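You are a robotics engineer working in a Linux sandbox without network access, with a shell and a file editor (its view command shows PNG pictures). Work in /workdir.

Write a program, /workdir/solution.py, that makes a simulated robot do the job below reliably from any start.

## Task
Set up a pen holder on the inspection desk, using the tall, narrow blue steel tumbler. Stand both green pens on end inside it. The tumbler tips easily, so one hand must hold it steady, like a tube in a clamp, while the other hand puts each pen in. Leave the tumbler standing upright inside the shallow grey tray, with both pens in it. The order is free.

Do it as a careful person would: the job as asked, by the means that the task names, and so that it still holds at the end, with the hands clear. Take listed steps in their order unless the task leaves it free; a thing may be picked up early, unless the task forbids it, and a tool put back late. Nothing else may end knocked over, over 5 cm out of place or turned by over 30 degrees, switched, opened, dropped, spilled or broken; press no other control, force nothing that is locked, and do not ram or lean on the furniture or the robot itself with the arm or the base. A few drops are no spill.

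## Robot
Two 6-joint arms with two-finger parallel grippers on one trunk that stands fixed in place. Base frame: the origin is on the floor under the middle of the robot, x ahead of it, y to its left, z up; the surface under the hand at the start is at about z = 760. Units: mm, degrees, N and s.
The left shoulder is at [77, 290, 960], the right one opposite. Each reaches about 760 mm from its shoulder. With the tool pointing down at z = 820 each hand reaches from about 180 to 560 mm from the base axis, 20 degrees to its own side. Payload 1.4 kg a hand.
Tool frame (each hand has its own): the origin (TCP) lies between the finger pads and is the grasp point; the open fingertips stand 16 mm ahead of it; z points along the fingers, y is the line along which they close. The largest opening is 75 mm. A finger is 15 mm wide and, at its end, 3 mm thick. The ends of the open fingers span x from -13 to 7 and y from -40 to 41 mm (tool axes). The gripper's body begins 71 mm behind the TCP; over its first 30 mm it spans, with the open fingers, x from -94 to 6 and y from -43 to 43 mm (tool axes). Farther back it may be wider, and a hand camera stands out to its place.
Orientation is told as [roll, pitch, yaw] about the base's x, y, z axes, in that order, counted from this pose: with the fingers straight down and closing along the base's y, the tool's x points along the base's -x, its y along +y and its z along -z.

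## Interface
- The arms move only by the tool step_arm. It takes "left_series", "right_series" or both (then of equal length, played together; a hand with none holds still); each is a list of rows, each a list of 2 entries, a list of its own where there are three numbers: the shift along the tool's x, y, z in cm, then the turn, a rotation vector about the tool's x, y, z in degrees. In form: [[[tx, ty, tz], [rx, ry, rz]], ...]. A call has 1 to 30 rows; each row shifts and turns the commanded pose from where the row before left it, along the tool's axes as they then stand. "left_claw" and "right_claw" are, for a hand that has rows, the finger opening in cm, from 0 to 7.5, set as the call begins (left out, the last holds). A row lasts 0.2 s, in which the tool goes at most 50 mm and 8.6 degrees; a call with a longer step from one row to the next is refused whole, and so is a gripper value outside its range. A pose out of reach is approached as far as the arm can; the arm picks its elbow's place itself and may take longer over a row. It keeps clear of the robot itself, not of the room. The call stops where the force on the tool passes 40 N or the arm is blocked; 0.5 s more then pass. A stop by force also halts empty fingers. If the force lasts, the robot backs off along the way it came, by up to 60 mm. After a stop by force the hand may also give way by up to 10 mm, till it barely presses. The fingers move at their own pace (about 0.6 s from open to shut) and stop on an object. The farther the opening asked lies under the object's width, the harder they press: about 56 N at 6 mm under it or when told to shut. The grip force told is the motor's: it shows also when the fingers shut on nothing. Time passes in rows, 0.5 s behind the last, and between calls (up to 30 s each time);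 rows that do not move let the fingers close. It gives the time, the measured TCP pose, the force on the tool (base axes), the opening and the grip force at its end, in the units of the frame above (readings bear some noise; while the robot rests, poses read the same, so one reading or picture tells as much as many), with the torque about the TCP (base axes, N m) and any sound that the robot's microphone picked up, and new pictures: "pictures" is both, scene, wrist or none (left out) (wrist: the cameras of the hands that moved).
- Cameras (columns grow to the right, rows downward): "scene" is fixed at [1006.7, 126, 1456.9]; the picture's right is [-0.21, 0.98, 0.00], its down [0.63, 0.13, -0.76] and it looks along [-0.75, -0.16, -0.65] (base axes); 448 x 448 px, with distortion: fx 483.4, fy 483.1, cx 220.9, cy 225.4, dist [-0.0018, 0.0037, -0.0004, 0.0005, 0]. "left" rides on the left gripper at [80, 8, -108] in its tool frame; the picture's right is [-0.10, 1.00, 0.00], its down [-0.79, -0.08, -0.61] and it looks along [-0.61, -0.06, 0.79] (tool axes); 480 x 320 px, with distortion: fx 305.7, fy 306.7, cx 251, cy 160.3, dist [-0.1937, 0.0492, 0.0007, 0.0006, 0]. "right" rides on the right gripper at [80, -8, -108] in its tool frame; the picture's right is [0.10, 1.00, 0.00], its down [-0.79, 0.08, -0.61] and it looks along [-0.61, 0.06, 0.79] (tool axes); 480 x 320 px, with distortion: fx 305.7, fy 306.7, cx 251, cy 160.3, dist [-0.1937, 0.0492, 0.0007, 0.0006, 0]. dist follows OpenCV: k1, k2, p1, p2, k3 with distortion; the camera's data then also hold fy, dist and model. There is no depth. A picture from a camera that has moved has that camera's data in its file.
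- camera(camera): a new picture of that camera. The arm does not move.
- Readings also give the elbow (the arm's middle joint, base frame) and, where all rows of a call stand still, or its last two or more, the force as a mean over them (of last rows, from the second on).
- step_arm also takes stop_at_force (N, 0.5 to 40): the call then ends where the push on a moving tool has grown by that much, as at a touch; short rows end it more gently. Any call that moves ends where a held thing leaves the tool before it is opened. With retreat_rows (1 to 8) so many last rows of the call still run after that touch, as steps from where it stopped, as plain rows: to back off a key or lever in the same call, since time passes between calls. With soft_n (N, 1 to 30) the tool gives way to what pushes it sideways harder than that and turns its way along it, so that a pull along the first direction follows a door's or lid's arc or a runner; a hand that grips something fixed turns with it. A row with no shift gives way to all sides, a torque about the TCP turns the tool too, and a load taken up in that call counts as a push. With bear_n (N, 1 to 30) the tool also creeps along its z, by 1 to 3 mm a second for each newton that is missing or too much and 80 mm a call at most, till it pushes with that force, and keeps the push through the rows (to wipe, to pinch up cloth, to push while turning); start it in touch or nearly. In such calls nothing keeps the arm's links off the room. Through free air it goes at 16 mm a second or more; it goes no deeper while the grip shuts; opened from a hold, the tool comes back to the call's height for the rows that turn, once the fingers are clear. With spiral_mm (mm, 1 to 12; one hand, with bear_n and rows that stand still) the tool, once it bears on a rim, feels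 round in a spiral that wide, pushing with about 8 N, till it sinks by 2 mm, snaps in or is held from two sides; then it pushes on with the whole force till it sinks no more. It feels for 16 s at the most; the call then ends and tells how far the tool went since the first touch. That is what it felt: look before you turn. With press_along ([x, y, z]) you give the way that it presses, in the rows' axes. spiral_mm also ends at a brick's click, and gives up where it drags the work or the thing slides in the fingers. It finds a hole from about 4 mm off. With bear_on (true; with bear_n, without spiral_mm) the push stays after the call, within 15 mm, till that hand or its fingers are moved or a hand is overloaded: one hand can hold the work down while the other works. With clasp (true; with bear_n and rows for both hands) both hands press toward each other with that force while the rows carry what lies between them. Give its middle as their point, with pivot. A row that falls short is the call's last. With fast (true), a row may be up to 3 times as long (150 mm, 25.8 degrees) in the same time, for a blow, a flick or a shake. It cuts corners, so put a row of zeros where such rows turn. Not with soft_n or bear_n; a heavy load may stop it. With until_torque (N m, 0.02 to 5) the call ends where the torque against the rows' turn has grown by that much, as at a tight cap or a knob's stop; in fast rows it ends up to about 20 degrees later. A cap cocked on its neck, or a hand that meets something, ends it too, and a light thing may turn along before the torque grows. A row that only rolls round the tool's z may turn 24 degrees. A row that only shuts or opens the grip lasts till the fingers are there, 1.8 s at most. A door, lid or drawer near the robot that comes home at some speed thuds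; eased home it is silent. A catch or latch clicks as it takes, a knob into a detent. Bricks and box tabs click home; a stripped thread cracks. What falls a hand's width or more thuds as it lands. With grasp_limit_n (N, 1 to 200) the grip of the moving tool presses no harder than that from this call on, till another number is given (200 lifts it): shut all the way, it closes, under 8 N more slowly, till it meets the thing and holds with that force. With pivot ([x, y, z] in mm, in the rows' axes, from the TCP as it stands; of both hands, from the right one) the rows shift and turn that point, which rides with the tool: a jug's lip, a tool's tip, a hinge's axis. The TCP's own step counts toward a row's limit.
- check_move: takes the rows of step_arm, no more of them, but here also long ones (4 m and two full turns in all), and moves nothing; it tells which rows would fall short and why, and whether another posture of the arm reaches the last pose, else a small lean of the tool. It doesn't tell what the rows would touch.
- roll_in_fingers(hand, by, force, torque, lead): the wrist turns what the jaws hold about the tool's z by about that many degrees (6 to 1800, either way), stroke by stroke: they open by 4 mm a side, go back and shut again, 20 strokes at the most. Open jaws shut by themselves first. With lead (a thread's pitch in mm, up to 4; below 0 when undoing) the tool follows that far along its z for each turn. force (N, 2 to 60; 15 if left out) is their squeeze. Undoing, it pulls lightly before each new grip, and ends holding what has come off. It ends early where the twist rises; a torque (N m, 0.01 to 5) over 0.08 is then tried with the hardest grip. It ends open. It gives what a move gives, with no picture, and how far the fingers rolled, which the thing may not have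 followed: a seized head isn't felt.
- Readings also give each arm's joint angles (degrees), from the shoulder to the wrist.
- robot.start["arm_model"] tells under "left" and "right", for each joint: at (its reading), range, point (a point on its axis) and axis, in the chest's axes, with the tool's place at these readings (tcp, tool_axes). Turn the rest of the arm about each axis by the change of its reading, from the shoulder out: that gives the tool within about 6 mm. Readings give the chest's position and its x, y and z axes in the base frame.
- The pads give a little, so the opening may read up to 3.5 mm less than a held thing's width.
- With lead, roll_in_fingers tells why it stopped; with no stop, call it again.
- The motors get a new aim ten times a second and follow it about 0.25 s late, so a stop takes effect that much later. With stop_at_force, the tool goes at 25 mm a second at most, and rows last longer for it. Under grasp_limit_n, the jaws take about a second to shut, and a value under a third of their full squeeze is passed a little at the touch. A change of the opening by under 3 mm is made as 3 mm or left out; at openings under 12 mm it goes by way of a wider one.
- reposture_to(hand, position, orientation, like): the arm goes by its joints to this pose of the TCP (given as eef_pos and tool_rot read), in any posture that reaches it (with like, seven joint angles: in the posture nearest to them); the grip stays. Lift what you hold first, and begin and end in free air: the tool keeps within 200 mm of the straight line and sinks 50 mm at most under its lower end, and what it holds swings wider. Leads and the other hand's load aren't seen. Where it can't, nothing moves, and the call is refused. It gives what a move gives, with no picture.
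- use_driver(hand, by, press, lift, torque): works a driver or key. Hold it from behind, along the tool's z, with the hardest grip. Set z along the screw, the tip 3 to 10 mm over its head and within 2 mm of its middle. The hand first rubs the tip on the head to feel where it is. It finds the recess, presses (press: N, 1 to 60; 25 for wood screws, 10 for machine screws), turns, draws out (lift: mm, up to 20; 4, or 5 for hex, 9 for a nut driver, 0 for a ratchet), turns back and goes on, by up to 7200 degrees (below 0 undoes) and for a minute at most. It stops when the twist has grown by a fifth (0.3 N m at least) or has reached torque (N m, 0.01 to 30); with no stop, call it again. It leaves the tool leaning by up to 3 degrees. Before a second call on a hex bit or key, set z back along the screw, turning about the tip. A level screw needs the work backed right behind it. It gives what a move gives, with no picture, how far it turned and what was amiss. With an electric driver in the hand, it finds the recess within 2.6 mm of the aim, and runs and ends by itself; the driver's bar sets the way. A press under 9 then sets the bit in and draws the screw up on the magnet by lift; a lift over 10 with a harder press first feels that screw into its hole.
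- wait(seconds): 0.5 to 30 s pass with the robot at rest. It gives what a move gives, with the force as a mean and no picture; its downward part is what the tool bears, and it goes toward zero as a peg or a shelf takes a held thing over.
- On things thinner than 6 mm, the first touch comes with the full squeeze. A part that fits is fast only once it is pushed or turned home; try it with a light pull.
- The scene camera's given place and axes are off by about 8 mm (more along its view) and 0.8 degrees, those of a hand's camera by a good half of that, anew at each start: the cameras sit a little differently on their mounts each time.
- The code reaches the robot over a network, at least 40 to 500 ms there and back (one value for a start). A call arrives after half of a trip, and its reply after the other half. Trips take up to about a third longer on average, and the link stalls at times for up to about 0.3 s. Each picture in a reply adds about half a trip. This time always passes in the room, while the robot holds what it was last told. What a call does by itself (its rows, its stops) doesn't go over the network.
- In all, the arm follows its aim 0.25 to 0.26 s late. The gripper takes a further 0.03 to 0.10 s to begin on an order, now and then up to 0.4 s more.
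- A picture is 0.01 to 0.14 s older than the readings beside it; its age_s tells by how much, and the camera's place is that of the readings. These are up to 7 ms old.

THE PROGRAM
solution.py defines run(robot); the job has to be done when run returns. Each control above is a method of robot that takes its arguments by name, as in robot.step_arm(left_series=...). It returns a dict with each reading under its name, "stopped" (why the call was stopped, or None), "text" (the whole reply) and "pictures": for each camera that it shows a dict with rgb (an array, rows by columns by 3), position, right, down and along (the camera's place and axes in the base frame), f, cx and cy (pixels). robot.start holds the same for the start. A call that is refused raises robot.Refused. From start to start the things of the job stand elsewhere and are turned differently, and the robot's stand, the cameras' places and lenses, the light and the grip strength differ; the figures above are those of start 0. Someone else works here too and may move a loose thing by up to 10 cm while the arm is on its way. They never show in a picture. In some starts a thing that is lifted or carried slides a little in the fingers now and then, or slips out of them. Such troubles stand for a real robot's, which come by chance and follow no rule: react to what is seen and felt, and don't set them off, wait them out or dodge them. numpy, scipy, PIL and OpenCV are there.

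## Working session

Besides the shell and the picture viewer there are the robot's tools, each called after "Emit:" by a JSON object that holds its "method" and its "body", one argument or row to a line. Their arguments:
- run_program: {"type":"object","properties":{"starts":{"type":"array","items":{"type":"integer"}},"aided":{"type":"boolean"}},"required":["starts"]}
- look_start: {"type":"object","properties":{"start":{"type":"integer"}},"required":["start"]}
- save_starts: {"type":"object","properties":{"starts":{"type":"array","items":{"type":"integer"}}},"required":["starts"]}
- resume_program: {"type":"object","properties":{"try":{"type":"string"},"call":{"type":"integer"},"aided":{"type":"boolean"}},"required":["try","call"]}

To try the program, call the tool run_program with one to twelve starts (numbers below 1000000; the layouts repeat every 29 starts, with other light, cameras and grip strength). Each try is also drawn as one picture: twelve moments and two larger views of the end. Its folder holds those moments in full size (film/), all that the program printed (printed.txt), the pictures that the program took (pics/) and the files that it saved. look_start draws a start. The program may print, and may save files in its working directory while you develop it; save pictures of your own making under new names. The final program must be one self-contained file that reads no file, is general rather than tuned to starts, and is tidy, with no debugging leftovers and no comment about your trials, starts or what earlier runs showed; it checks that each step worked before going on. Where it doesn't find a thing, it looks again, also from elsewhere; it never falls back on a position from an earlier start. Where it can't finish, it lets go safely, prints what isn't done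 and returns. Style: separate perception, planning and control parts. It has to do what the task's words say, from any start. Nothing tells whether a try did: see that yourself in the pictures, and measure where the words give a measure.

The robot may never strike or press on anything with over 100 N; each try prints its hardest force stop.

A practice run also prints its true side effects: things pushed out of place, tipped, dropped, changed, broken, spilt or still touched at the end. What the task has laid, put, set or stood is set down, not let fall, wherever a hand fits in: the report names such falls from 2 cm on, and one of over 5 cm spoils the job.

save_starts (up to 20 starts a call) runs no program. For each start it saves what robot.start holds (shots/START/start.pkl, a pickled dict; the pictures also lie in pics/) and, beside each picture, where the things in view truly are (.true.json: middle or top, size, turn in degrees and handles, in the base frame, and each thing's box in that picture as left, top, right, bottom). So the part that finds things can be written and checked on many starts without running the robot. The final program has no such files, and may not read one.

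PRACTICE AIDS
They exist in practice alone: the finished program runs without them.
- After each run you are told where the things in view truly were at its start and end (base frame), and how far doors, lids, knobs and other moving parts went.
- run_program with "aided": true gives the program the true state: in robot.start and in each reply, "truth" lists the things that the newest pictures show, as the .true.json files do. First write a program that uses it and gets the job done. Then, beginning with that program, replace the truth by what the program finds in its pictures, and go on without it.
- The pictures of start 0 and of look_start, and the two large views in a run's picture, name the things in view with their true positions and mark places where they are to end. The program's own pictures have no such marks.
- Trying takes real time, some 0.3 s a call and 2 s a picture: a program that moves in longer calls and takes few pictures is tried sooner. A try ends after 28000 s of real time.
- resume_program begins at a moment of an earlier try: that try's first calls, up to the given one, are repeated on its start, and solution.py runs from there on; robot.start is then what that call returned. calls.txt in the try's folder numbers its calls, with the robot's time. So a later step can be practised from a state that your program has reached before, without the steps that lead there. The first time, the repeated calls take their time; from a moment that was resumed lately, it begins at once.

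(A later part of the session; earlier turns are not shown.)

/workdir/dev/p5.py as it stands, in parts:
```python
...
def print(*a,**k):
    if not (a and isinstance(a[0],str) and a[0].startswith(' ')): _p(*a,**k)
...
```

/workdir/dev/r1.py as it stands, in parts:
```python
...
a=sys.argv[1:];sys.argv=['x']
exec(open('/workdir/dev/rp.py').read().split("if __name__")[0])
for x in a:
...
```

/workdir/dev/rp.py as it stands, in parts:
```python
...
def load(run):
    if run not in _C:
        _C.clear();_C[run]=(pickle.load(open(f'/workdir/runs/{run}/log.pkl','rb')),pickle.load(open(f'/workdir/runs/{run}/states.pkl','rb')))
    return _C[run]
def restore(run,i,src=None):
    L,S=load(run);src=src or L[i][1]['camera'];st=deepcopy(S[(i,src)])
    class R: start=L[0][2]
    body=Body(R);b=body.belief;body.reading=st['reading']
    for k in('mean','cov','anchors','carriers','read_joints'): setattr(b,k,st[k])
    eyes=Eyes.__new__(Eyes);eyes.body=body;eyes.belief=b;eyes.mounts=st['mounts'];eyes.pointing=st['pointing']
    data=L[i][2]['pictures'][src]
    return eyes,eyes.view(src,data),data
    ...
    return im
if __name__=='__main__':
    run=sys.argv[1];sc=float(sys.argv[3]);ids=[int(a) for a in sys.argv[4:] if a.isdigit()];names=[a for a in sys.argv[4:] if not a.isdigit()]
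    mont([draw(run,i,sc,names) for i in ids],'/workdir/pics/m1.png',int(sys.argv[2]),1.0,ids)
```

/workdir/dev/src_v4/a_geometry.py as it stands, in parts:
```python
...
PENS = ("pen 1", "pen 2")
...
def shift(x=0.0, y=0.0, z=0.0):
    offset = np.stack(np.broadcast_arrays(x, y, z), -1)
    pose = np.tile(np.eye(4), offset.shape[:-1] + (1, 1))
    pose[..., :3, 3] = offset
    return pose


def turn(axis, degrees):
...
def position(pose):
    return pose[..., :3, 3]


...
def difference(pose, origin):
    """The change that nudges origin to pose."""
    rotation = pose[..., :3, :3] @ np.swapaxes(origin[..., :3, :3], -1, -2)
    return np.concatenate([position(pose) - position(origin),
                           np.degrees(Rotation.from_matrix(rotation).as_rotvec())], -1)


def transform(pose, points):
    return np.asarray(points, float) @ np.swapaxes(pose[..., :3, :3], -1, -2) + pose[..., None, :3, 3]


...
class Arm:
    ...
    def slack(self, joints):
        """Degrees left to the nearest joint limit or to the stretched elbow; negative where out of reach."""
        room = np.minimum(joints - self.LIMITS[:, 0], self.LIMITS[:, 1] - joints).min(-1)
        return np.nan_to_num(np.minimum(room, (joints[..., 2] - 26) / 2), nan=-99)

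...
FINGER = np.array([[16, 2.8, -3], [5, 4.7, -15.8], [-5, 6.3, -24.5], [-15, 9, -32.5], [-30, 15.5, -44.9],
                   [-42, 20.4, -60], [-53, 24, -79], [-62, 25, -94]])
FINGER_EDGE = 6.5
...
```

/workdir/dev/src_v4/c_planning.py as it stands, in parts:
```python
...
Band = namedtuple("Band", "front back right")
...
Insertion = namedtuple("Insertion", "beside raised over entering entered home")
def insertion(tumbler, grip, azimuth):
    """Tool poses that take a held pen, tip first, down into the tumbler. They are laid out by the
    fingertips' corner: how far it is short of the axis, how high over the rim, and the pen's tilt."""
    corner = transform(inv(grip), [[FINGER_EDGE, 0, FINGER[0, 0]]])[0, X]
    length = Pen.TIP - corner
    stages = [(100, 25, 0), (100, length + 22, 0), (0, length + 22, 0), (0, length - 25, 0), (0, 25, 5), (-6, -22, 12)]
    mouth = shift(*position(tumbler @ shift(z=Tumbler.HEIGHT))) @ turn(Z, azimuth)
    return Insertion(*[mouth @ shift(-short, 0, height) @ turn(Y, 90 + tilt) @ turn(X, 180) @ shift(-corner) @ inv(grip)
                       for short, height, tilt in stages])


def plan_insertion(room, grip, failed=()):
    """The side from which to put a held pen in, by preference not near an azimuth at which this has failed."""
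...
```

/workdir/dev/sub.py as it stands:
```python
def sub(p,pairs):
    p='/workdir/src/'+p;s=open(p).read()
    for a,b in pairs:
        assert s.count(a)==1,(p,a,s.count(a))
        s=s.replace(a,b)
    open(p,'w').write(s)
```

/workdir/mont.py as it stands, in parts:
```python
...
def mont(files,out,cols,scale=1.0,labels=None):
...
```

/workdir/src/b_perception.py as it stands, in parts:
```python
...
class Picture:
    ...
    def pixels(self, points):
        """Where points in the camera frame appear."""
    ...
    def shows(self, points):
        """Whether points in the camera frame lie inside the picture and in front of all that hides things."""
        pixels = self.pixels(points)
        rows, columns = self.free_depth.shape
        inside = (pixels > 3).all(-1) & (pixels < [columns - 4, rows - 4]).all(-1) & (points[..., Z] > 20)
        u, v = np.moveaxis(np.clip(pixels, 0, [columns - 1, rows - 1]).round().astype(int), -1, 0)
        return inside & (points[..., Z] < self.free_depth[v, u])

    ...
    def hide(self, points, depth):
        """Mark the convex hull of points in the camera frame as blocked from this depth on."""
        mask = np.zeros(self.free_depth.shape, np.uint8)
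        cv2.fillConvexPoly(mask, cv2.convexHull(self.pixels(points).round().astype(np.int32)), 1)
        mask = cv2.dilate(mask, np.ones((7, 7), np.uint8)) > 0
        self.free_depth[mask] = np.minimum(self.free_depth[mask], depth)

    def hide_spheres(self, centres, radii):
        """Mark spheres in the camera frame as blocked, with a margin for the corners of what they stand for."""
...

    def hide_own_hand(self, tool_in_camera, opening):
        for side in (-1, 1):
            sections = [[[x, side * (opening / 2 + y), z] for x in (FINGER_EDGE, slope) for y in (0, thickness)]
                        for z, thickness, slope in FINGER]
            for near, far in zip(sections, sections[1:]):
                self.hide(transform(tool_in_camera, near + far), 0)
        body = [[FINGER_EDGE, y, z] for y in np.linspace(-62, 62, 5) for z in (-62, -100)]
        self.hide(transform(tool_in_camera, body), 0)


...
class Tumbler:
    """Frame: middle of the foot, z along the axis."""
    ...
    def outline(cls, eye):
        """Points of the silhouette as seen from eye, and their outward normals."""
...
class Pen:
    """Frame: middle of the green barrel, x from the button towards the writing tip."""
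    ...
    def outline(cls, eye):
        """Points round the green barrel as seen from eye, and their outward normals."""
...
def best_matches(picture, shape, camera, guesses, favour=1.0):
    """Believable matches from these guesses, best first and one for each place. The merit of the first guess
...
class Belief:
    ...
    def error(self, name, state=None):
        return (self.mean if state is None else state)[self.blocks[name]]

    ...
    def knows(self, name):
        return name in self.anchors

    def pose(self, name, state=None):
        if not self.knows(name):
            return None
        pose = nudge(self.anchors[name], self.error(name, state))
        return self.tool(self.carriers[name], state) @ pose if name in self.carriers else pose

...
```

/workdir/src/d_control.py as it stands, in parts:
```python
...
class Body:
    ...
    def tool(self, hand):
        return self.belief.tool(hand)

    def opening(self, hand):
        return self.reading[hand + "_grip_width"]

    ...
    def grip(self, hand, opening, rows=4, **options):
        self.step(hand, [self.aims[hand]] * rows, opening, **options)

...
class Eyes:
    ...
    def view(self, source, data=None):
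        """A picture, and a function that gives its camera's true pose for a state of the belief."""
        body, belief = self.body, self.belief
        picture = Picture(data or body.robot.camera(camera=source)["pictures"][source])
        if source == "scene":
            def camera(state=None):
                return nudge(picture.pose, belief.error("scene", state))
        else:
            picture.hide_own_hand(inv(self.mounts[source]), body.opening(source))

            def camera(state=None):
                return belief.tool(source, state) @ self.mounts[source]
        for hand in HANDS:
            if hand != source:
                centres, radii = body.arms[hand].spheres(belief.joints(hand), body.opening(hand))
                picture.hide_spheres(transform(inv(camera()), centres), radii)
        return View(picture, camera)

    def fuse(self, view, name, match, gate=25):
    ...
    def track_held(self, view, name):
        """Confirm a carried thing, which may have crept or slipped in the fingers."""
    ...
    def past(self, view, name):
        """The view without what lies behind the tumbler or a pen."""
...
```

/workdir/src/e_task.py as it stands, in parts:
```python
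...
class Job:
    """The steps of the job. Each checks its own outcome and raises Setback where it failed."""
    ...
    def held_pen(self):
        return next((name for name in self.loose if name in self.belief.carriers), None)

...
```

```bash
cd /workdir; cat src/b_perception.py | sed -n 330,610p
```

```text
    @classmethod
    def is_gone(cls, picture, pose):
        green = [cls.greenness(picture, pose @ shift(y=y), np.linspace(-36, 36, 16)) for y in (-8, 0, 8)]
        return len(green[1]) > 8 and all(np.mean(values > 0.06) < 0.3 for values in green if len(values))

    @classmethod
    def pointing(cls, picture, pose):
        """Evidence that the dark grip lies on the barrel's +x side, negative for the other side. It counts
        little unless both sides can be compared, since shadows and reflections are dark too."""
        across = unit(np.cross([1, 0, 0], position(inv(pose))))
        evidence, shown, beside = 0, 1, cls.RADIUS + 0.5 + 4 / picture.scale(pose)
        for way in (-1, 1):
            axis = np.outer(way * np.linspace(cls.GRIP[0] + 10, cls.GRIP[1], 10), [1, 0, 0])
            points = transform(pose, axis[:, None] + np.outer([-beside, -3.5, -1.2, 1.2, 3.5, beside], across))
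            values = sample(picture.bright, picture.pixels(points))
            dark = np.clip(values[:, ::5].min(1) - values[:, 1:5].min(1), 0, 0.3)
            seen = picture.shows(points)[:, 1:5].all(1)
            evidence += way * np.where(seen, dark - 0.1, 0).mean()
            shown = min(shown, seen.mean())
        return evidence * (picture.scale(pose) if shown > 0.5 else 0.25)


class Tray:
    """Frame: middle of the underside, x along the long side."""

    OUTER, INNER = np.array([100.0, 75.0]), np.array([82.5, 57.5])
    HEIGHT, FLOOR = 40.0, 8.0
    MIDDLE, REACH, CONTRAST, PLAY = 40.0, 7.0, 0.05, (0.4, 0.4, 0.4)
    REST, SPREAD = 0.0, (60, 60, 0.5, 0.1, 0.1, 30)

    @staticmethod
    def feature(picture):
        return picture.bright

    @classmethod
    def rectangle(cls, half):
        along, side = grid(np.linspace(-0.9, 0.9, 16), [-1, 1])
        points = np.r_[np.c_[along, side], np.c_[side, along]] * half
        outward = np.r_[np.c_[0 * side, side, 0 * side], np.c_[side, 0 * side, 0 * side]]
        return np.c_[points, np.full(len(points), cls.HEIGHT)], outward

    @classmethod
    def outline(cls, eye):
        """The rim's inner edge, where the bright rim gives way to the shaded inside."""
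        points, outward = cls.rectangle(cls.INNER)
        return points, -outward

    @classmethod
    def guesses(cls, picture, camera):
        """Poses at which all four sides of the rim are brighter than the inside next to them."""
        plan = PlanView(picture, camera, picture.bright, DESK + cls.HEIGHT, 3.0)
        slopes = np.gradient(cv2.GaussianBlur(plan.values, (0, 0), 1.0))
        strength = np.hypot(*slopes) + 0.03
        slopes = [np.where(plan.seen, slope / strength, 0).astype(np.float32) for slope in slopes]
        points, outward = cls.rectangle(cls.INNER)
        yaws, pad, scores = np.arange(0, 180, 4.0), 36, []
        rows, columns = plan.seen.shape
        for yaw in yaws:
            rotation = turn(Z, yaw)[:2, :2]
            cells = (points[:, :2] @ rotation.T / plan.cell).round().astype(int) + pad
            sides = []
            for normal in np.unique(outward, axis=0):
                (nx, ny), (tx, ty) = rotation @ normal[:2], rotation @ normal[1::-1]
                rise = np.pad(nx * slopes[0] + ny * slopes[1] - abs(tx * slopes[0] + ty * slopes[1]) / 2, pad)
                sides.append(np.mean([rise[i:i + rows, j:j + columns]
                                      for i, j in cells[(outward == normal).all(1)]], 0))
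            scores.append(np.sum(sides, 0) - np.max(sides, 0) / 2)
        score, best = np.max(scores, 0), np.argmax(scores, 0)
        return [shift(plan.x[i], plan.y[j], DESK) @ turn(Z, yaws[best[i, j]])
                for i, j in peaks(score, 3, 4) if score[i, j] > 0.5]

    @classmethod
    def merit(cls, picture, match):
        """Positive where the match is believable: seen from above, with an evenly grey rim and the same hue
        inside. Higher is better."""
        if match.count < 30 or unit(position(inv(match.pose)))[Z] < 0.4:
            return -1
        rim = cls.rectangle((cls.INNER + cls.OUTER) / 2)[0]
        inside = np.r_[cls.rectangle(0.3 * cls.INNER)[0], cls.rectangle(0.7 * cls.INNER)[0]]
        colours = []
        for points in (transform(match.pose, rim), transform(match.pose, inside)):
            seen = picture.shows(points)
            if seen.sum() < 20:
                return -1
            colours.append(2 * np.log(sample(picture.colour, picture.pixels(points[seen])[:, None])[:, 0]))
        paint = np.median(colours[0], 0)
        offsets = [colour - paint for colour in colours]
        even = np.mean((np.ptp(offsets[0], axis=1) < 0.08) & (abs(offsets[0].mean(1)) < 0.35))
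        same = np.mean(np.ptp(offsets[1], axis=1) < 0.16)
        return (min(match.share + 0.1, even, same) - 0.82) * match.count if np.ptp(paint) < 0.22 else -1

    @classmethod
    def is_whole(cls, match):
        sides = [np.sum(match.points[:, axis] == way * cls.INNER[axis]) for axis in (X, Y) for way in (-1, 1)]
        return match.share > 0.86 and sorted(sides)[1] > 6 and min(sides) > 2

    @staticmethod
    def is_gone(picture, pose):
        """Plain grey tells too little; the tray is only ever replaced by a sighting elsewhere."""
        return False


SHAPES = {"tumbler": Tumbler, "tray": Tray, **dict.fromkeys(PENS, Pen)}


def best_matches(picture, shape, camera, guesses, favour=1.0):
    """Believable matches from these guesses, best first and one for each place. The merit of the first guess
    counts favour times."""
    matches = [fit_shape(picture, shape, inv(camera) @ guess) for guess in guesses]
    rated = [(shape.merit(picture, match) * (1 if k else favour), match)
             for k, match in enumerate(matches) if match is not None]
    kept = []
    for merit, match in sorted(rated, key=lambda pair: -pair[0]):
        if merit > 0 and not any(overlap(picture, match, other) for other in kept):
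            kept.append(match)
    return kept


def overlap(picture, match, other):
    gaps = norm(match.pixels[:, None] - other.pixels, axis=-1).min(1)
    return np.mean(gaps < 2 + 5 * picture.scale(match.pose)) > 0.4


def finger_outline(opening):
    """Points on the fingers' edges in the tool frame, with normals and tangents."""
    z = np.arange(13, -42, -2.5)
    thickness, slope = (np.interp(-z, -FINGER[:, 0], FINGER[:, k]) for k in (1, 2))
    inner = opening / 2 - 0.1 + 1.9 * (15 - z) / 45
    points, normals, tangents = [], [], []
    for side in (-1, 1):
        outer_edge = np.c_[np.full(len(z), FINGER_EDGE), side * (opening / 2 + thickness), z]
        inner_edge = np.c_[slope, side * inner, z][z > -31]
        for edge, normal in ((outer_edge, side), (inner_edge, -side)):
            points += list(edge)
            normals += [[0, normal, 0]] * len(edge)
            tangents += list(np.gradient(edge, axis=0))
        points += [[FINGER_EDGE, side * (opening / 2 + 1.5), FINGER[0, 0]]] * 5
        normals += [[0.7, 0, 0.7]] * 5
        tangents += [[0, 1, 0]] * 5
    return np.array(points), np.array(normals), np.array(tangents)


def calibrate_mount(picture, mount, opening):
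    """Where a hand's camera really sits in the tool frame, from the fingers in its picture, and the share
    of their outline that was found."""
    points, outward, tangents = finger_outline(opening)

    def project(pose, offsets=0):
        return picture.pixels(transform(inv(pose), points + offsets))

    def edges(pose):
        pixels = project(pose)
        normals = unit(project(pose, 0.1 * tangents) - pixels)[:, ::-1] * [1, -1]
        return pixels, normals * np.sign(np.sum(normals * (project(pose, outward) - pixels), -1, keepdims=True))

    trials = np.stack(grid(*[np.arange(-18, 18.1, 1.2)] * 3), -1)
    trials = trials[norm(trials, axis=1) < 20]
    slopes = np.dstack(np.gradient(cv2.GaussianBlur(picture.colour.sum(-1), (0, 0), 1.2))[::-1])
    rise = np.sum(sample(slopes, project(mount, -trials[:, None])) * edges(mount)[1], -1)
    change = np.r_[trials[np.argmax(np.sqrt(np.clip(np.maximum(rise, -0.6 * rise), 0, 1)).sum(1))], 0, 0, 0]
    steps = np.arange(-6, 6.1, 0.5)
    between = (steps[3:] + steps[:-3]) / 2
    for reach in (3, 2, 1.5):
        pixels, normals = edges(nudge(mount, change))
        colours = sample(picture.colour, pixels[:, None] + normals[:, None] * steps[:, None])
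        jump = colours[:, 3:] - colours[:, :-3]
        weights = (norm(jump, axis=-1) * np.where(jump.sum(-1) > 0, 1, 0.6)) ** 4 * np.exp(-(between / reach) ** 4)
        offsets = weights @ between / (weights.sum(1) + 1e-9)
        sharp = weights.max(1) > 0.3 ** 4

        def misfit(x):
            return (np.sum((project(nudge(mount, x)) - pixels) * normals, -1) - offsets)[sharp]

        change, _ = estimate(misfit, np.zeros(6), np.diag([64, 64, 64, 0.03, 0.03, 0.03]), change, scale=0.8)
    return nudge(mount, change), np.sum(abs(misfit(change)) < 0.8) / len(points)


class Belief:
    """One Gaussian over the poses of the things, the scene camera's error and the arms' joint errors.
    A thing that a hand carries is placed in that hand's tool frame."""

    NAMES = HANDS + ("scene", "tumbler", "tray") + PENS

    def __init__(self, arms):
        self.arms = arms
        self.blocks = {name: slice(6 * k, 6 * k + 6) for k, name in enumerate(self.NAMES)}
        self.mean, self.cov = np.zeros(6 * len(self.NAMES)), np.zeros((6 * len(self.NAMES),) * 2)
        self.read_joints, self.anchors, self.carriers = {}, {}, {}
        self.loosen("scene", (7, 7, 8, 0.7, 0.7, 0.7))
        for hand in HANDS:
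            self.loosen_joints(hand, 5, 2.8)

    def loosen(self, name, spread):
        self.cov[self.blocks[name], self.blocks[name]] += np.diag(spread) ** 2

    def loosen_joints(self, hand, mm, degrees):
        """Allow for further joint errors that put the tool off by this much in an ordinary posture."""
        factor = inv(self.arms[hand].jacobian(np.array([0, 15, 95, 60, 90, 0.0]))) * np.repeat([mm, degrees], 3)
        self.cov[self.blocks[hand], self.blocks[hand]] += factor @ factor.T

    def error(self, name, state=None):
        return (self.mean if state is None else state)[self.blocks[name]]

    def joints(self, hand, state=None):
        return self.read_joints[hand] + self.error(hand, state)

    def tool(self, hand, state=None):
        return self.arms[hand].tool(self.joints(hand, state))

    def knows(self, name):
        return name in self.anchors

    def pose(self, name, state=None):
        if not self.knows(name):
            return None
        pose = nudge(self.anchors[name], self.error(name, state))
        return self.tool(self.carriers[name], state) @ pose if name in self.carriers else pose

    def grip(self, name):
        """Pose of a carried thing in the tool frame."""
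        return nudge(self.anchors[name], self.error(name))

    def doubt(self, name, camera):
        """How many mm a thing may well lie to the side of where a camera is believed to see it."""
        def place(state):
            return position(inv(camera(state)) @ self.pose(name, state))

        here = place(self.mean)
        slope = np.cross([place(self.mean + step) - here for step in np.eye(len(self.mean))], unit(here))
        return np.sqrt(np.trace(slope.T @ self.cov @ slope))

    def put(self, name, pose, spread, carrier=None):
        """Start afresh on a thing, unrelated to all that was known."""
        self.forget(name)
        if carrier is not None:
            self.carriers[name], pose = carrier, inv(self.tool(carrier)) @ pose
        self.anchors[name] = pose
        block = self.blocks[name]
        self.mean[block] = self.cov[block] = self.cov[:, block] = 0
        self.loosen(name, spread)

    def forget(self, name):
        self.anchors.pop(name, None)
        self.carriers.pop(name, None)

    def fuse(self, name, picture, camera, match, gate):
        """Take in a match of a thing; camera gives the camera's pose for a state. Refuses a match that
        surprises by more than gate."""
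        noise = 0.8 + 0.4 * picture.scale(match.pose @ shift(z=match.shape.MIDDLE))

        def misfit(state):
            return match.misfit(picture, inv(camera(state)) @ self.pose(name, state), state[-3:]) / noise

        worth = min(1, 14 / match.count)
        prior, spread = np.r_[self.mean, 0, 0, 0], block_diag(self.cov, np.eye(3))
        rough, _ = estimate(misfit, prior, spread, scale=30, worth=900 * worth, rounds=2)
        mean, cov = estimate(misfit, prior, spread, rough, worth=worth, rounds=2)
        step = mean - prior
        surprise = step @ np.linalg.solve(spread + 1e-6 * np.eye(len(step)), step) + worth * np.sum(misfit(mean) ** 2)
        print(f"      fuse {name} share {match.share:.2f}/{match.count} surprise {surprise:.0f}", "REFUSED" * int(surprise > gate))  #dbg
        if surprise > gate:
            return False
        self.mean, self.cov = mean[:-3], cov[:-3, :-3]
        return True

    def adopt(self, name, pose, picture, camera, match):
        """Begin anew on a thing at this pose, provided that a match bears it out."""
        before = dict(self.anchors), self.mean.copy(), self.cov.copy()
        self.put(name, pose, match.shape.SPREAD)
        print("      adopt", name, position(pose))  #dbg
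        if self.fuse(name, picture, camera, match, 30):
            return True
        self.anchors, self.mean, self.cov = before
        return False
```

```bash
cd /workdir; export OMP_NUM_THREADS=1 OPENBLAS_NUM_THREADS=1; cat > dev/z1.py <<'E'
# zoom on the held pen: z1.py RUN:call ...
import sys
a=sys.argv[1:];sys.argv=['x']
exec(open('/workdir/dev/rp.py').read().split("if __name__")[0])
ims=[]
for x in a:
    r,i=x.split(':');run=r.replace('_','_start');i=int(i)
    eyes,v,data=restore(run,i);b=eyes.belief
    n=next(k for k in b.carriers if k in PENS)
    v=eyes.past(v,'tumbler');pic=v.picture
    sc=5;P=inv(v.camera())@b.pose(n);c=pic.pixels(position(P@shift(15))).round().astype(int)
    im=cv2.resize((255*(data['rgb'][...,::-1]/255.)**0.7).astype(np.uint8),None,fx=sc,fy=sc,interpolation=cv2.INTER_CUBIC)
    pt=lambda u:tuple(((u+.5)*sc-.5).round().astype(int).tolist())
    pts=transform(P,Pen.outline(position(inv(P)))[0])
    for u,s in zip(pic.pixels(pts),pic.shows(pts)): cv2.circle(im,pt(u),1 if s else 0,(0,0,255),-1)
    ms=best_matches(pic,Pen,v.camera(),b.pose(n)@Pen.SLIDES,1.4)
    for m in ms[:1]:
        print(x,m.share,m.count,difference(v.camera()@m.pose,b.pose(n)))
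        for u in m.pixels: cv2.circle(im,pt(u),2,(0,255,255),-1)
    im=np.pad(im,((400,400),(400,400),(0,0)));u,w=c*sc+400
    ims.append(im[w-300:w+300,u-200:u+200])
mont(ims,'/workdir/pics/m1.png',3,1.0,a)
E
python3 dev/z1.py 016_17:59 016_17:63 016_17:169
```

```text
016_17:59 1.0 20 [ 2.6  0.8  2.7  0.  -4.5  0.1]
016_17:63 1.0 21 [ -3.6 -10.1 -12.5   0.4   1.1   0. ]
016_17:169 1.0 28 [  0.9   3.5 -11.7   5.3  -0.    0.2]
```

View /workdir/pics/m1.png

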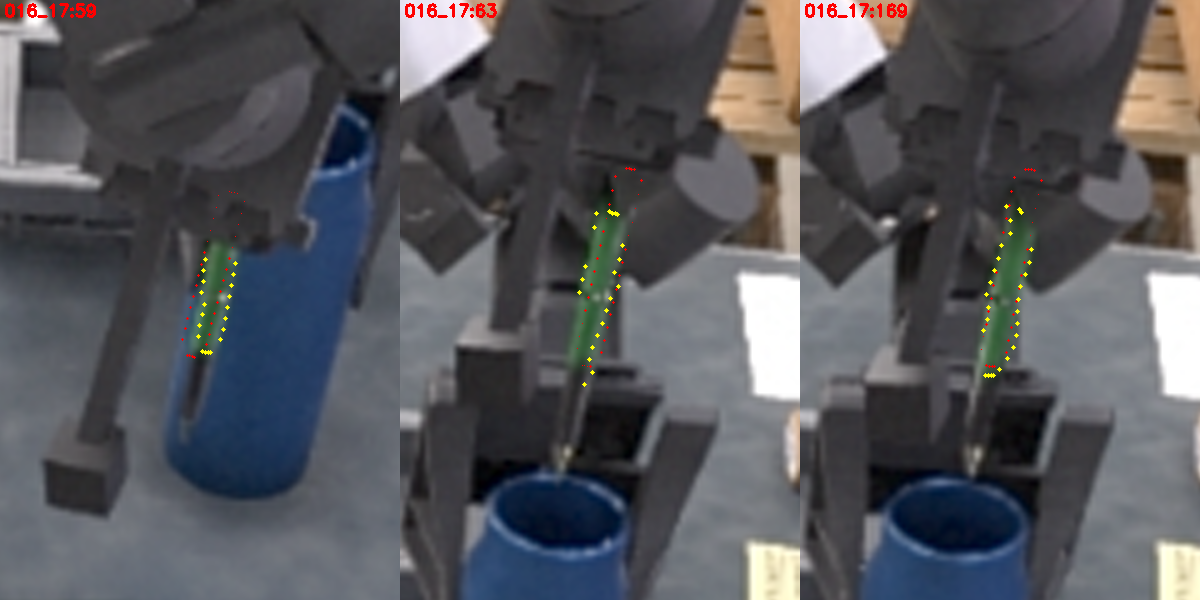

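```bash
cd /workdir; export OMP_NUM_THREADS=1 OPENBLAS_NUM_THREADS=1; cp -r src dev/src_v5; cat dev/lib.py | head -30; cat > dev/h1.py <<'E'
# held-pen scene views: change of grip by the fuse and error to the truth
import sys,glob,os
a=sys.argv[1:];sys.argv=['x']
exec(open('/workdir/dev/rp.py').read().split("if __name__")[0])
import builtins
rows=[]
for run in sorted(os.path.basename(p) for g in a for p in glob.glob('/workdir/runs/'+g)):
    try: L,S=load(run)
    except Exception as e: continue
    for (i,src),st in S.items():
        if src!='scene' or i==0 or not any(k in PENS for k in st['carriers']): continue
        eyes,v,data=restore(run,i);b=eyes.belief
        n=next(k for k in b.carriers if k in PENS)
        tr=[t for t in L[i][2].get('truth',[]) if t['name']=='pen' and t['centre'][2]>800]
        if not tr: continue
        t=min(tr,key=lambda t:norm(np.array(t['centre'])-position(b.pose(n)@shift(20.5))))
        g0=b.grip(n)
        p=builtins.print;builtins.print=lambda *a,**k:None
        ok=eyes.track_held(eyes.past(v,'tumbler'),n)
        builtins.print=p
        P=b.pose(n);d=difference(b.grip(n),g0)
        e=position(P@shift(20.5))-t['centre']
        rows.append((ok,d[4],norm(d[:3]),*e,np.degrees(np.arccos(-P[2,0]))-(90-t['tilt'])))
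        if abs(d[4])>4 or norm(e)>9: print(run,i,np.array(rows[-1],float))
R=np.array(rows,float);print(len(R),'ok',R[:,0].mean(),'rms',np.round(np.sqrt((R[:,1:]**2).mean(0)),2).tolist())
E
timeout 550 python3 dev/h1.py '015_*' '016_*'
```

```text
import sys,time,json,pickle,glob,os
sys.path.append('/workdir');from mont import mont
for f in sorted(glob.glob('/workdir/src/[a-e]_*.py')): exec(compile(open(f).read(),f,'exec'))
np.set_printoptions(precision=1,suppress=True,linewidth=220)
def toolpose(r,h):
    T=shift(*r[h+'_eef_pos']);T[:3,:3]=Rotation.from_euler('xyz',r[h+'_tool_rot'],degrees=True).as_matrix()@np.diag([-1,1,-1]);return T
def truth(s):
    t={}
    for c in ['scene','left','right']:
        for th in json.load(open(f'/workdir/shots/{s}/pics/000_{c}.true.json'))['things']:
            if 'centre' in th: t[(th['name'],tuple(th['centre']))]=th
    return list(t.values())
def overlay(rgb,pic,items,sc=1):
    im=cv2.resize((255*(rgb[...,::-1]/255.)**0.8).astype(np.uint8),None,fx=sc,fy=sc,interpolation=cv2.INTER_CUBIC)
    pt=lambda u:tuple(((u+.5)*sc-.5).round().astype(int).tolist())
    for shape,m in items:
        P,_=shape.outline(position(inv(m.pose)))
        for u in pic.pixels(transform(m.pose,P)): cv2.circle(im,pt(u),0 if sc<1.5 else 1,(0,0,255),-1)
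        for u in pic.pixels(transform(m.pose,m.points)): cv2.circle(im,pt(u),0 if sc<1.5 else 1,(0,255,255),-1)
        if shape is Pen: cv2.circle(im,pt(pic.pixels(transform(m.pose,[[71,0,0]]))[0]),3,(255,0,255),1)
    return im
015_start0 173 [ 1.  -9.8  9.7 -6.1 -2.1  0.7  2.3]
015_start11 146 [  1.   -4.3  11.1  -6.7   3.  -10.1   3.4]
015_start12 67 [ 1.   4.   0.6  1.1 -2.1  4.  -0.9]
015_start14 102 [  1.  -15.8   4.    1.   -0.1   0.6   0.4]
016_start15 63 [  1.   -2.9   8.2   1.1   0.9 -10.1   3.1]
016_start17 63 [ 1.  -7.6  6.7 -1.6 -1.2 -8.5  5.1]
016_start17 66 [ 1.  -1.1  1.  -1.5 -2.7 -9.5  6. ]
016_start17 70 [ 1.  -0.8  0.6 -1.5 -2.6 -9.2  5.8]
016_start17 72 [ 1.  -2.1  0.5 -1.  -2.  -9.1  7.2]
016_start17 75 [ 1.  -1.1  1.1 -1.4 -2.6 -9.8  6.3]
016_start17 169 [ 1.  -8.6  4.4  2.7 -1.6 -4.6  8.2]
016_start17 172 [ 1.  -4.3  1.5  2.8 -0.7 -6.2 12.5]
016_start18 154 [ 1.  -0.2  5.1  7.8  0.1  4.5  1.2]
016_start18 159 [ 1.  -8.4  3.1  5.5 -0.4  2.8  0.9]
016_start27 56 [ 1.  -6.6  5.6 -0.3  4.6 -3.4  6.9]
016_start27 61 [  1.  -13.1   4.4  -3.    6.9  -0.2  -0. ]
016_start27 65 [ 1.  -5.3  1.4 -1.9  7.2  0.8  1.7]
016_start27 125 [ 1.  -9.1  8.   1.7  8.1 -6.5  9.1]
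016_start27 154 [ 1.  -4.8  6.8  2.6  7.2  2.2  7.8]
016_start27 158 [  1.  -18.5   6.8   1.    7.5   1.8   2.7]
016_start27 161 [  1.  -14.7   1.   -0.1  10.6  -2.6   1.3]
135 ok 0.9851851851851852 rms [3.67, 2.95, 3.28, 2.98, 3.52, 3.68]
```

```bash
cd /workdir; export OMP_NUM_THREADS=1 OPENBLAS_NUM_THREADS=1; cat > /tmp/e.py <<'E'
exec(open('/workdir/dev/sub.py').read())
sub('b_perception.py',[('''    def hide_own_hand(self, tool_in_camera, opening):
        for side in (-1, 1):
            sections = [[[x, side * (opening / 2 + y), z] for x in (FINGER_EDGE, slope) for y in (0, thickness)]
                        for z, thickness, slope in FINGER]
            for near, far in zip(sections, sections[1:]):
                self.hide(transform(tool_in_camera, near + far), 0)
        body = [[FINGER_EDGE, y, z] for y in np.linspace(-62, 62, 5) for z in (-62, -100)]
        self.hide(transform(tool_in_camera, body), 0)
''','''    def hide_fingers(self, tool_in_camera, opening, lead):
        """Mark a hand's fingers as blocked, from lead mm in front of them on."""
        for side in (-1, 1):
            sections = [[[x, side * (opening / 2 + y), z] for x in (FINGER_EDGE, slope) for y in (0, thickness)]
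                        for z, thickness, slope in FINGER]
            for near, far in zip(sections, sections[1:]):
                corners = transform(tool_in_camera, near + far)
                if corners[:, Z].min() > 20:
                    self.hide(corners, corners[:, Z].min() - lead)

    def hide_own_hand(self, tool_in_camera, opening):
        self.hide_fingers(tool_in_camera, opening, np.inf)
        body = [[FINGER_EDGE, y, z] for y in np.linspace(-62, 62, 5) for z in (-62, -100)]
        self.hide(transform(tool_in_camera, body), 0)
''')])
sub('d_control.py',[('''                picture.hide_spheres(transform(inv(camera()), centres), radii)
''','''                picture.hide_spheres(transform(inv(camera()), centres), radii)
                picture.hide_fingers(inv(camera()) @ belief.tool(hand), body.opening(hand), 10)
''')])
E
python3 /tmp/e.py; timeout 550 python3 dev/h1.py '015_*' '016_*'
```

```text
015_start0 173 [  1.  -11.9  10.5  -6.3  -2.2   1.2   3.9]
015_start12 64 [ 1.   4.1  5.4  1.9 -3.7  3.3  4.2]
015_start12 67 [ 1.   4.   0.6  1.1 -2.1  4.  -0.9]
015_start14 102 [  1.  -15.9   4.1   1.1  -0.1   0.5   0.4]
016_start17 66 [ 1.   0.7  0.3 -1.6 -2.6 -8.5  4.3]
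016_start17 70 [ 1.   1.8  0.2 -1.7 -2.8 -9.1  3.5]
016_start17 75 [ 1.   0.9  0.1 -1.6 -2.7 -9.   4.4]
016_start18 159 [ 1.  -7.9  3.   5.5 -0.5  2.8  1.2]
016_start27 61 [  1.  -13.3   4.4  -3.    6.8  -0.2  -0.2]
016_start27 65 [ 1.  -5.9  1.2 -1.9  7.6  0.5  2.2]
016_start27 154 [ 1.  -5.   6.7  2.6  7.2  2.2  8.1]
016_start27 158 [  1.  -18.2   6.5   1.    7.5   2.3   2.7]
016_start27 161 [  1.  -13.6   1.   -0.1  10.6  -2.7   0.5]
135 ok 1.0 rms [3.42, 2.38, 3.22, 2.97, 2.56, 3.18]
```

```bash
cd /workdir; export OMP_NUM_THREADS=1 OPENBLAS_NUM_THREADS=1; cat > dev/r2.py <<'E'
import sys
a=sys.argv[1:];sys.argv=['x']
exec(open('/workdir/dev/rp.py').read().split("if __name__")[0])
def insertion(tumbler, grip, azimuth):
    corner = transform(inv(grip), [[FINGER_EDGE, 0, FINGER[0, 0]]])[0, X]
    length = Pen.TIP - corner
    s=-length*np.sin(np.radians(T))*SG
    stages = [(100, 25, 0), (100+s, length + 22, T), (s, length + 22, T), (s*0.8, length - 25, T), (0, 25, 5), (-6, -22, 12)]
    mouth = shift(*position(tumbler @ shift(z=Tumbler.HEIGHT))) @ turn(Z, azimuth)
    return Insertion(*[mouth @ shift(-short, 0, height) @ turn(Y, 90 + tilt) @ turn(X, 180) @ shift(-corner) @ inv(grip)
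                       for short, height, tilt in stages])
SG=1
for x in a:
    r,i=x.split(':');run=r.replace('_','_start');i=int(i)
    eyes,v,data=restore(run,i);b=eyes.belief
    job=Job.__new__(Job);job.body=eyes.body;job.belief=b;job.loose=[n for n in PENS if b.knows(n)];job.band=Band(np.inf,-np.inf,np.inf)
    room=job.room();n=job.held_pen();arm=room.arms['right']
    print(x,position(room.tumbler),'joint err',b.error('right'))
    for T in(0,-6,-12,6,12):
      for piv in(0,5,10,15):
        grip=b.anchors[n]@shift(-35)@turn(Y,piv)@shift(35)
        p=plan_insertion(room,grip)
        tip=None if p is None else position(inv(room.tumbler)@insertion(room.tumbler,grip,p.choice[0]).over@grip@shift(Pen.TIP))
        print(' T',T,'pivot',piv,None if p is None else (float(p.choice[0]),round(float(p.score),1),room.slack('right',p.joints),tip))
E
python3 dev/r2.py 016_17:58 016_27:55
```

```text
016_17:58 [498.6 -18.  759.2] joint err [-0.7 -1.5  2.3 -3.2 -1.1 -0.8]
 T 0 pivot 0 (75.0, -14.5, array([34.3, 20.9, 14.1, 21.7, 25.3, 24.1]), array([  0. ,  -0.2, 202. ]))
 T 0 pivot 5 None
 T 0 pivot 10 None
 T 0 pivot 15 None
 T -6 pivot 0 (80.0, -12.8, array([30.1, 19.6, 17.5, 24. , 22.7, 22. ]), array([  0. ,  -0.2, 202.6]))
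 T -6 pivot 5 (80.0, -18.9, array([27.9, 14.4, 12.4, 20.2, 19.1, 18.5]), array([  0. ,  -0.2, 202.6]))
 T -6 pivot 10 None
 T -6 pivot 15 None
 T -12 pivot 0 (80.0, -12.1, array([30.1, 23.1, 23.4, 28.8, 22.7, 22. ]), array([  0.1,  -0.2, 204.5]))
 T -12 pivot 5 (80.0, -17.3, array([27.9, 19.3, 19.1, 25.3, 19.1, 18.5]), array([  0.1,  -0.2, 204.5]))
 T -12 pivot 10 None
 T -12 pivot 15 None
 T 6 pivot 0 (65.0, -18.3, array([40.9, 23.3, 10.8, 19.7, 29.2, 27.4]), array([  0. ,  -0.2, 202.6]))
 T 6 pivot 5 None
 T 6 pivot 10 None
 T 6 pivot 15 None
 T 12 pivot 0 None
 T 12 pivot 5 None
 T 12 pivot 10 None
 T 12 pivot 15 None
016_27:55 [463.3  78.9 759.7] joint err [-0.2 -4.8  5.8 -5.8 -1.6 -1.4]
 T 0 pivot 0 (70.0, -13.1, array([38.3, 26.4, 14.2, 21.2, 23.8, 21.2]), array([  0.1,  -0.1, 202. ]))
 T 0 pivot 5 (45.0, -18.4, array([41.2, 29. , 13.5, 20.9, 23.2, 19.8]), array([  0.1,  -0.1, 202. ]))
 T 0 pivot 10 None
 T 0 pivot 15 None
 T -6 pivot 0 (80.0, -11.1, array([32.6, 25. , 17.4, 23.4, 20.1, 18. ]), array([  0.1,  -0.1, 202.6]))
 T -6 pivot 5 (80.0, -15.2, array([29.8, 21.3, 12.1, 19.3, 15.7, 13.3]), array([  0.1,  -0.1, 202.6]))
 T -6 pivot 10 None
 T -6 pivot 15 None
 T -12 pivot 0 (80.0, -11.0, array([32.6, 29.8, 24. , 28.8, 20.1, 18. ]), array([  0.1,  -0.1, 204.4]))
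 T -12 pivot 5 (85.0, -14.5, array([26.2, 21.3, 16.3, 22.3, 13.1, 11.1]), array([  0.1,  -0.1, 204.4]))
 T -12 pivot 10 (85.0, -26.5, array([23.3, 17.6, 11. , 18.2,  7.6,  4.9]), array([  0.1,  -0.1, 204.5]))
 T -12 pivot 15 None
 T 6 pivot 0 (50.0, -18.4, array([43.9, 26.3,  8.5, 17.6, 27.2, 24.2]), array([  0.1,  -0.1, 202.6]))
 T 6 pivot 5 None
 T 6 pivot 10 None
 T 6 pivot 15 None
 T 12 pivot 0 None
 T 12 pivot 5 None
 T 12 pivot 10 None
 T 12 pivot 15 None
```

```bash
cd /workdir; export OMP_NUM_THREADS=1 OPENBLAS_NUM_THREADS=1; cat > /tmp/e.py <<'E'
exec(open('/workdir/dev/sub.py').read())
sub('c_planning.py',[('''    stages = [(100, 25, 0), (100, length + 22, 0), (0, length + 22, 0), (0, length - 25, 0), (0, 25, 5), (-6, -22, 12)]
''','''    lead = length * np.sin(np.radians(8))
    stages = [(100, 25, 0), (100, length + 21, -8), (lead, length + 21, -8), (0.8 * lead, length - 26, -8),
              (0, 25, 5), (-6, -22, 12)]
''')])
E
python3 /tmp/e.py; python3 build.py dev
```

```text
1984 lines
```

Emit:
{"method": "run_program", "body": {
  "starts": [21,17,27,2],
  "aided": true
}}

```text
start 21: the program ran to its end; ended at 249 s after 165 calls; force stops 0; side effects: none; picture: runs/017_start21/film.png
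truly, at the start (base frame, mm): steel tumbler middle [498.0, -100.0, 850.0], turned -161.0 degrees; pen middle [601.0, -345.0, 765.0], turned 84.0 degrees; flask top [498.0, -100.0, 768.0], turned -161.0 degrees; pen middle [590.0, -89.0, 765.0], turned 79.0 degrees; sample tray top [524.0, 271.0, 768.0], turned -81.0 degrees; sample tray middle [524.0, 271.0, 780.0], turned -81.0 degrees
truly, at the end (base frame, mm): steel tumbler middle [526.0, 269.0, 858.0], turned -70.0 degrees; flask top [526.0, 269.0, 776.0], turned -70.0 degrees; sample tray top [524.0, 271.0, 768.0], turned -81.0 degrees; sample tray middle [524.0, 271.0, 780.0], turned -81.0 degrees
truly, parts that move: qc desk right drawer slides from 0 (shut) to 427 (open) mm: 0 at the start, 0 to 0 on the way, 0 at the end
[59] Setback: the pen has been moved.
[165] Done: both pens stand in the tumbler, and the tumbler stands in the tray.
[165] cpu 20

start 17: the program ran to its end; ended at 263 s after 167 calls; force stops 0; side effects: none; picture: runs/017_start17/film.png
truly, at the start (base frame, mm): steel tumbler middle [497.0, -18.0, 850.0], turned 118.0 degrees; pen middle [380.0, -390.0, 765.0], turned 87.0 degrees; flask top [497.0, -18.0, 768.0], turned 118.0 degrees; pen middle [449.0, -148.0, 765.0], turned 13.0 degrees; sample tray top [447.0, 196.0, 768.0], turned 7.0 degrees; sample tray middle [447.0, 196.0, 780.0], turned 7.0 degrees; head route card middle [660.0, -150.0, 760.0], turned -87.0 degrees; ink pad middle [700.0, 0.0, 768.0], turned -90.0 degrees; qc desk right drawer middle [594.0, -248.0, 604.0], slid to 0.0 (shut 0.0, open 427.0)
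truly, at the end (base frame, mm): steel tumbler middle [459.0, 195.0, 858.0], turned 149.0 degrees; flask top [459.0, 195.0, 776.0], turned 149.0 degrees; sample tray top [447.0, 196.0, 768.0], turned 7.0 degrees; sample tray middle [447.0, 196.0, 780.0], turned 7.0 degrees; QC PASS stamp middle [660.0, 330.0, 799.0], turned -90.0 degrees
truly, parts that move: qc desk right drawer slides from 0 (shut) to 427 (open) mm: 0 at the start, 0 to 0 on the way, 0 at the end; qc desk left drawer slides from 0 (shut) to 427 (open) mm: 0 at the start, 0 to 0 on the way, 0 at the end
[24] Setback: the pen has been moved.
[167] Done: both pens stand in the tumbler, and the tumbler stands in the tray.
[167] cpu 23

start 27: the program ran to its end; ended at 1047 s after 843 calls; force stops 0; side effects: flask tipped; picture: runs/017_start27/film.png
truly, at the start (base frame, mm): steel tumbler middle [464.0, 77.0, 850.0], turned -155.0 degrees; pen middle [389.0, -398.0, 765.0], turned -102.0 degrees; flask top [464.0, 77.0, 768.0], turned -155.0 degrees; pen middle [358.0, -178.0, 765.0], turned -155.0 degrees; sample tray top [412.0, 296.0, 768.0], turned -74.0 degrees; sample tray middle [412.0, 296.0, 780.0], turned -74.0 degrees; head route card middle [610.0, -150.0, 760.0], turned -87.0 degrees; ink pad middle [650.0, 0.0, 768.0], turned -90.0 degrees; QC PASS stamp middle [610.0, 330.0, 799.0], turned -90.0 degrees; qc desk right drawer middle [544.0, -248.0, 604.0], slid to 0.0 (shut 0.0, open 427.0); carbon brush middle [730.0, -260.0, 767.0], turned -93.0 degrees; rocker switch middle [740.0, -180.0, 774.0], turned -102.0 degrees; ball bearing middle [750.0, -130.0, 764.0], turned -111.0 degrees
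truly, at the end (base frame, mm): steel tumbler middle [396.0, -37.0, 794.0], turned -172.0 degrees; flask top [385.0, 44.0, 794.0], turned -172.0 degrees; pen middle [517.0, 31.0, 766.0], turned -111.0 degrees; sample tray top [409.0, 308.0, 768.0], turned -74.0 degrees; ink pad middle [650.0, 0.0, 768.0], turned -90.0 degrees; head route card middle [610.0, -150.0, 760.0], turned -87.0 degrees; sample tray middle [409.0, 308.0, 780.0], turned -74.0 degrees; cord route card middle [610.0, 180.0, 760.0], turned -90.0 degrees
truly, parts that move: qc desk right drawer slides from 0 (shut) to 427 (open) mm: 0 at the start, 0 to 0 on the way, 0 at the end; qc desk left drawer slides from 0 (shut) to 427 (open) mm: 0 at the start, 0 to 0 on the way, 0 at the end
[74] Setback: the right hand cannot reach.
[149] Setback: the pen does not go in.
[172] Setback: the pen has shifted in the fingers.
[204] Setback: the fingers came down on something.
[239] Setback: the pen does not go in.
[261] Setback: the pen has shifted in the fingers.
[387] Setback: the fingers came down on something.
[438] Setback: a pen lies beside the tumbler.
[452] Setback: the left hand did not arrive.
[456] Setback: the left hand did not arrive.
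[460] Setback: the left hand did not arrive.
[464] Setback: the left hand did not arrive.
[468] Setback: the left hand did not arrive.
[472] Setback: the left hand did not arrive.
[595] Setback: the tumbler does not get to its place.
[718] Setback: the tumbler does not get to its place.
[843] Not done: pen 1 is not in the tumbler; the tumbler does not stand in the tray.
[843] cpu 113

start 2: the program ran to its end; ended at 450 s after 276 calls; force stops 0; side effects: none; picture: runs/017_start2/film.png
truly, at the start (base frame, mm): steel tumbler middle [563.0, 13.0, 850.0], turned 32.0 degrees; pen middle [558.0, -119.0, 765.0], turned -84.0 degrees; pen middle [434.0, -45.0, 765.0], turned 59.0 degrees; sample tray top [490.0, 198.0, 768.0], turned 92.0 degrees; sample tray middle [490.0, 198.0, 780.0], turned 92.0 degrees
truly, at the end (base frame, mm): steel tumbler middle [498.0, 192.0, 858.0], turned 52.0 degrees; pen middle [492.0, 190.0, 841.0], turned -61.0 degrees; sample tray middle [490.0, 198.0, 780.0], turned 92.0 degrees; cord route card middle [660.0, 280.0, 760.0], turned -90.0 degrees
truly, parts that move: qc desk right drawer slides from 0 (shut) to 427 (open) mm: 0 at the start, 0 to 0 on the way, 0 at the end; qc desk left drawer slides from 0 (shut) to 427 (open) mm: 0 at the start, 0 to 0 on the way, 0 at the end
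[97] Setback: the pen does not go in.
[112] Setback: the pen has shifted in the fingers.
[276] Done: both pens stand in the tumbler, and the tumbler stands in the tray.
[276] cpu 34
```

```bash
cd /workdir; sed -n '/#50 /,/#76 /p' runs/017_start27/trace.txt | cut -c1-215
```

```text
    #50 r n7 {'bear_n': 2, 'grasp_limit_n': 22, 'right_claw': 0.0} t 80.1 [430.6, -354.5, 775.8] F [-1.36, 1.05, 6.32] w 9.2 26.7 
    #51 r n2 {'grasp_limit_n': 45.0, 'right_claw': 0.0} t 81.2 [430.6, -354.5, 775.7] F [-3.42, 0.26, 6.29] w 9.0 44.2 
    #52 r n6  t 83.0 [428.1, -354.8, 815.2] F [1.1, 1.2, -2.3] w 8.8 43.8 
    #53 r n20  t 87.8 [454.3, -31.3, 972.8] F [1.3, 0.9, -0.9] w 8.8 44.6 
    #54 camera right ('mbler', 465, 76, 850, -155, 0) ('pen', 454, -11, 924, 80, 93) ('pen', 358, -178, 765, -155, 0) (' tray', 412, 296, 780, -74, 0)
      fuse tumbler share 1.00/30 surprise 5 
      fuse pen 2 share 1.00/21 surprise 1 
      in hand right [ 0.9 -0.5  1.3  0.2 -0.7 -0.3] [453.1 -16.9 923.1] [  -0.6   -0.9 -100. ]
    #55 camera scene ('mbler', 465, 76, 850, -155, 0) ('pen', 454, -11, 924, 80, 93) ('pen', 358, -178, 765, -155, 0) (' tray', 412, 296, 780, -74, 0)
      fuse tumbler share 1.00/67 surprise 5 
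      fuse pen 2 share 1.00/17 surprise 4 
      in hand scene [-3.4 -0.3  4.2  0.1 -6.  -0.2] [454.2  -8.  925. ] [  1.2   8.1 -99.7]
    #56 r n8  t 91.1 [447.1, -36.5, 1077.5] F [-2.1, -0.3, -2.4] w 8.8 43.9 
      settle [12.  82.1  1.5 -0.   0.2 -0.1]
    #57 r n8  t 93.3 [457.3, 41.0, 1085.4] F [-5.8, -3.4, -4.8] w 8.8 44.2 
      settle [  2.5   3.7 -10.2  -0.9   0.   -0.4]
    #58 r n3  t 94.6 [460.7, 45.4, 1076.1] F [-3.9, -2.3, -2.5] w 8.8 44.0 
      settle [-1.  -0.9 -1.1  0.   0.1  0.1]
    #59 camera right ('mbler', 465, 76, 850, -155, 0) ('pen', 460, 69, 1029, 78, 95) ('pen', 358, -178, 765, -155, 0) (' tray', 412, 296, 780, -74, 0)
      fuse pen 2 share 1.00/23 surprise 2 
      in hand right [-1.8 -0.2  4.3  0.2 -6.8 -0.2] [ 461.4   73.  1031.9] [  2.9  14.7 -98.9]
    #60 camera scene ('mbler', 465, 76, 850, -155, 0) ('pen', 460, 69, 1029, 78, 95) ('pen', 358, -178, 765, -155, 0) (' tray', 412, 296, 780, -74, 0)
      fuse tumbler share 1.00/67 surprise 3 
      fuse pen 2 share 1.00/20 surprise 3 
      in hand scene [-2.  -0.2  3.4  0.1 -7.4 -0.2] [ 460.    72.9 1033.4] [  3.   15.8 -98.7]
      settle [  1.4   3.8 -47.9  -1.2   0.3   0.2]
    #61 r n7  t 97.7 [462.8, 51.1, 1029.7] F [5.1, 2.4, 3.8] w 8.8 43.9 
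      settle [-0.1 -1.7 -1.2 -0.3  0.   0.1]
    #62 camera right ('mbler', 465, 76, 850, -155, 0) ('pen', 462, 74, 982, 79, 94) ('pen', 358, -178, 765, -155, 0) (' tray', 412, 296, 780, -74, 0)
      fuse pen 2 share 1.00/23 surprise 2 
      in hand right [-1.4 -0.3  4.1  0.1 -7.4 -0.1] [461.1  77.9 985.6] [  2.3  14.2 -99. ]
    #63 camera scene ('mbler', 465, 76, 850, -155, 0) ('pen', 462, 74, 982, 79, 94) ('pen', 358, -178, 765, -155, 0) (' tray', 412, 296, 780, -74, 0)
      fuse tumbler share 1.00/64 surprise 3 
      fuse pen 2 share 1.00/21 surprise 3 
      in hand scene [-0.6 -0.4  3.5  0.1 -9.7 -0.1] [461.5  77.4 985.1] [  3.1  18.1 -98.3]
      settle [  2.6  16.7 -60.6 -15.4   2.7   0. ]
    #64 r n8  t 101.0 [460.4, 66.4, 969.5] F [-7.3, -5.0, -3.2] w 8.8 44.2 
      settle [ 1.4 -1.8 -0.5  0.  -0.   0.2]
    #65 camera right ('mbler', 465, 76, 850, -155, 0) ('pen', 458, 76, 917, -101, 85) ('pen', 358, -178, 765, -155, 0) (' tray', 412, 296, 780, -74, 0)
      settle [  2.8   6.1 -17.   -6.9   1.2   0.2]
    #66 r n5  t 102.9 [460.2, 70.8, 952.3] F [5.7, 3.2, 2.1] w 8.8 44.1 
      settle [ 0.2 -1.  -0.3  0.1 -0.3 -0.1]
    #67 camera right ('mbler', 465, 76, 850, -155, 0) ('pen', 460, 77, 906, -98, 81) ('pen', 358, -178, 765, -155, 0) (' tray', 412, 296, 780, -74, 0)
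      settle [  0.2  -1.  -10.3   0.1  -0.3  -0.1]
    #68 r n4  t 104.6 [459.8, 69.0, 932.5] F [3.1, 1.6, -1.3] w 8.8 44.0 
      settle [ 1.3  1.4 10.2  0.9 -0.7  0.1]
      settle [ 1.3  1.4 10.2  0.9 -0.7  0.1]
    #69 r n4  t 106.1 [463.1, 71.5, 947.9] F [-9.0, -6.6, -4.1] w 8.8 43.8 
      settle [-1.7 -1.  -5.8 -0.5  1.1  0. ]
      settle [-1.7 -1.  -5.8 -0.5  1.1  0. ]
    #70 r n3  t 107.4 [462.0, 70.9, 945.4] F [0.6, 0.4, 0.9] w 8.8 43.7 
      settle [-0.7 -0.4 -3.1 -0.2  0.7  0.1]
      settle [ -0.7  -0.4 -23.1  -0.2   0.7   0.1]
    #71 r n6  t 109.2 [461.8, 69.8, 929.9] F [3.6, 2.4, 4.2] w 8.8 43.7 
      settle [-0.1  1.  -7.2  0.   0.3  0.1]
      settle [-0.1  1.  -7.2  0.   0.3  0.1]
    #72 r n4  t 110.7 [462.4, 70.3, 927.5] F [-2.3, -2.2, 2.1] w 8.8 43.9 
      settle [-0.6  0.6 -4.8 -0.4  0.1 -0. ]
      settle [-0.6  0.6 -4.8 -0.4  0.1 -0. ]
    #73 r n3  t 111.9 [462.2, 70.3, 927.2] F [-3.3, -3.6, 3.5] w 8.8 44.2 
      settle [-0.4  0.6 -4.5 -0.3  0.1 -0. ]
      home [-0.4  0.6 -4.5 -0.3  0.1 -0. ]
    #74 r n4 {'right_claw': 1.8} t 113.5 [465.3, 68.7, 927.0] F [-3.09, -4.57, 3.01] w 17.9 0.0 
Setback: the right hand cannot reach.
    #75 r n2  t 114.6 [465.3, 68.8, 926.9] F [-2.67, -4.47, 3.05] w 17.9 0.0 
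    #76 r n4  t 116.0 [462.3, 68.9, 930.4] F [0.4, -1.4, 0.0] w 17.9 0.0 
```

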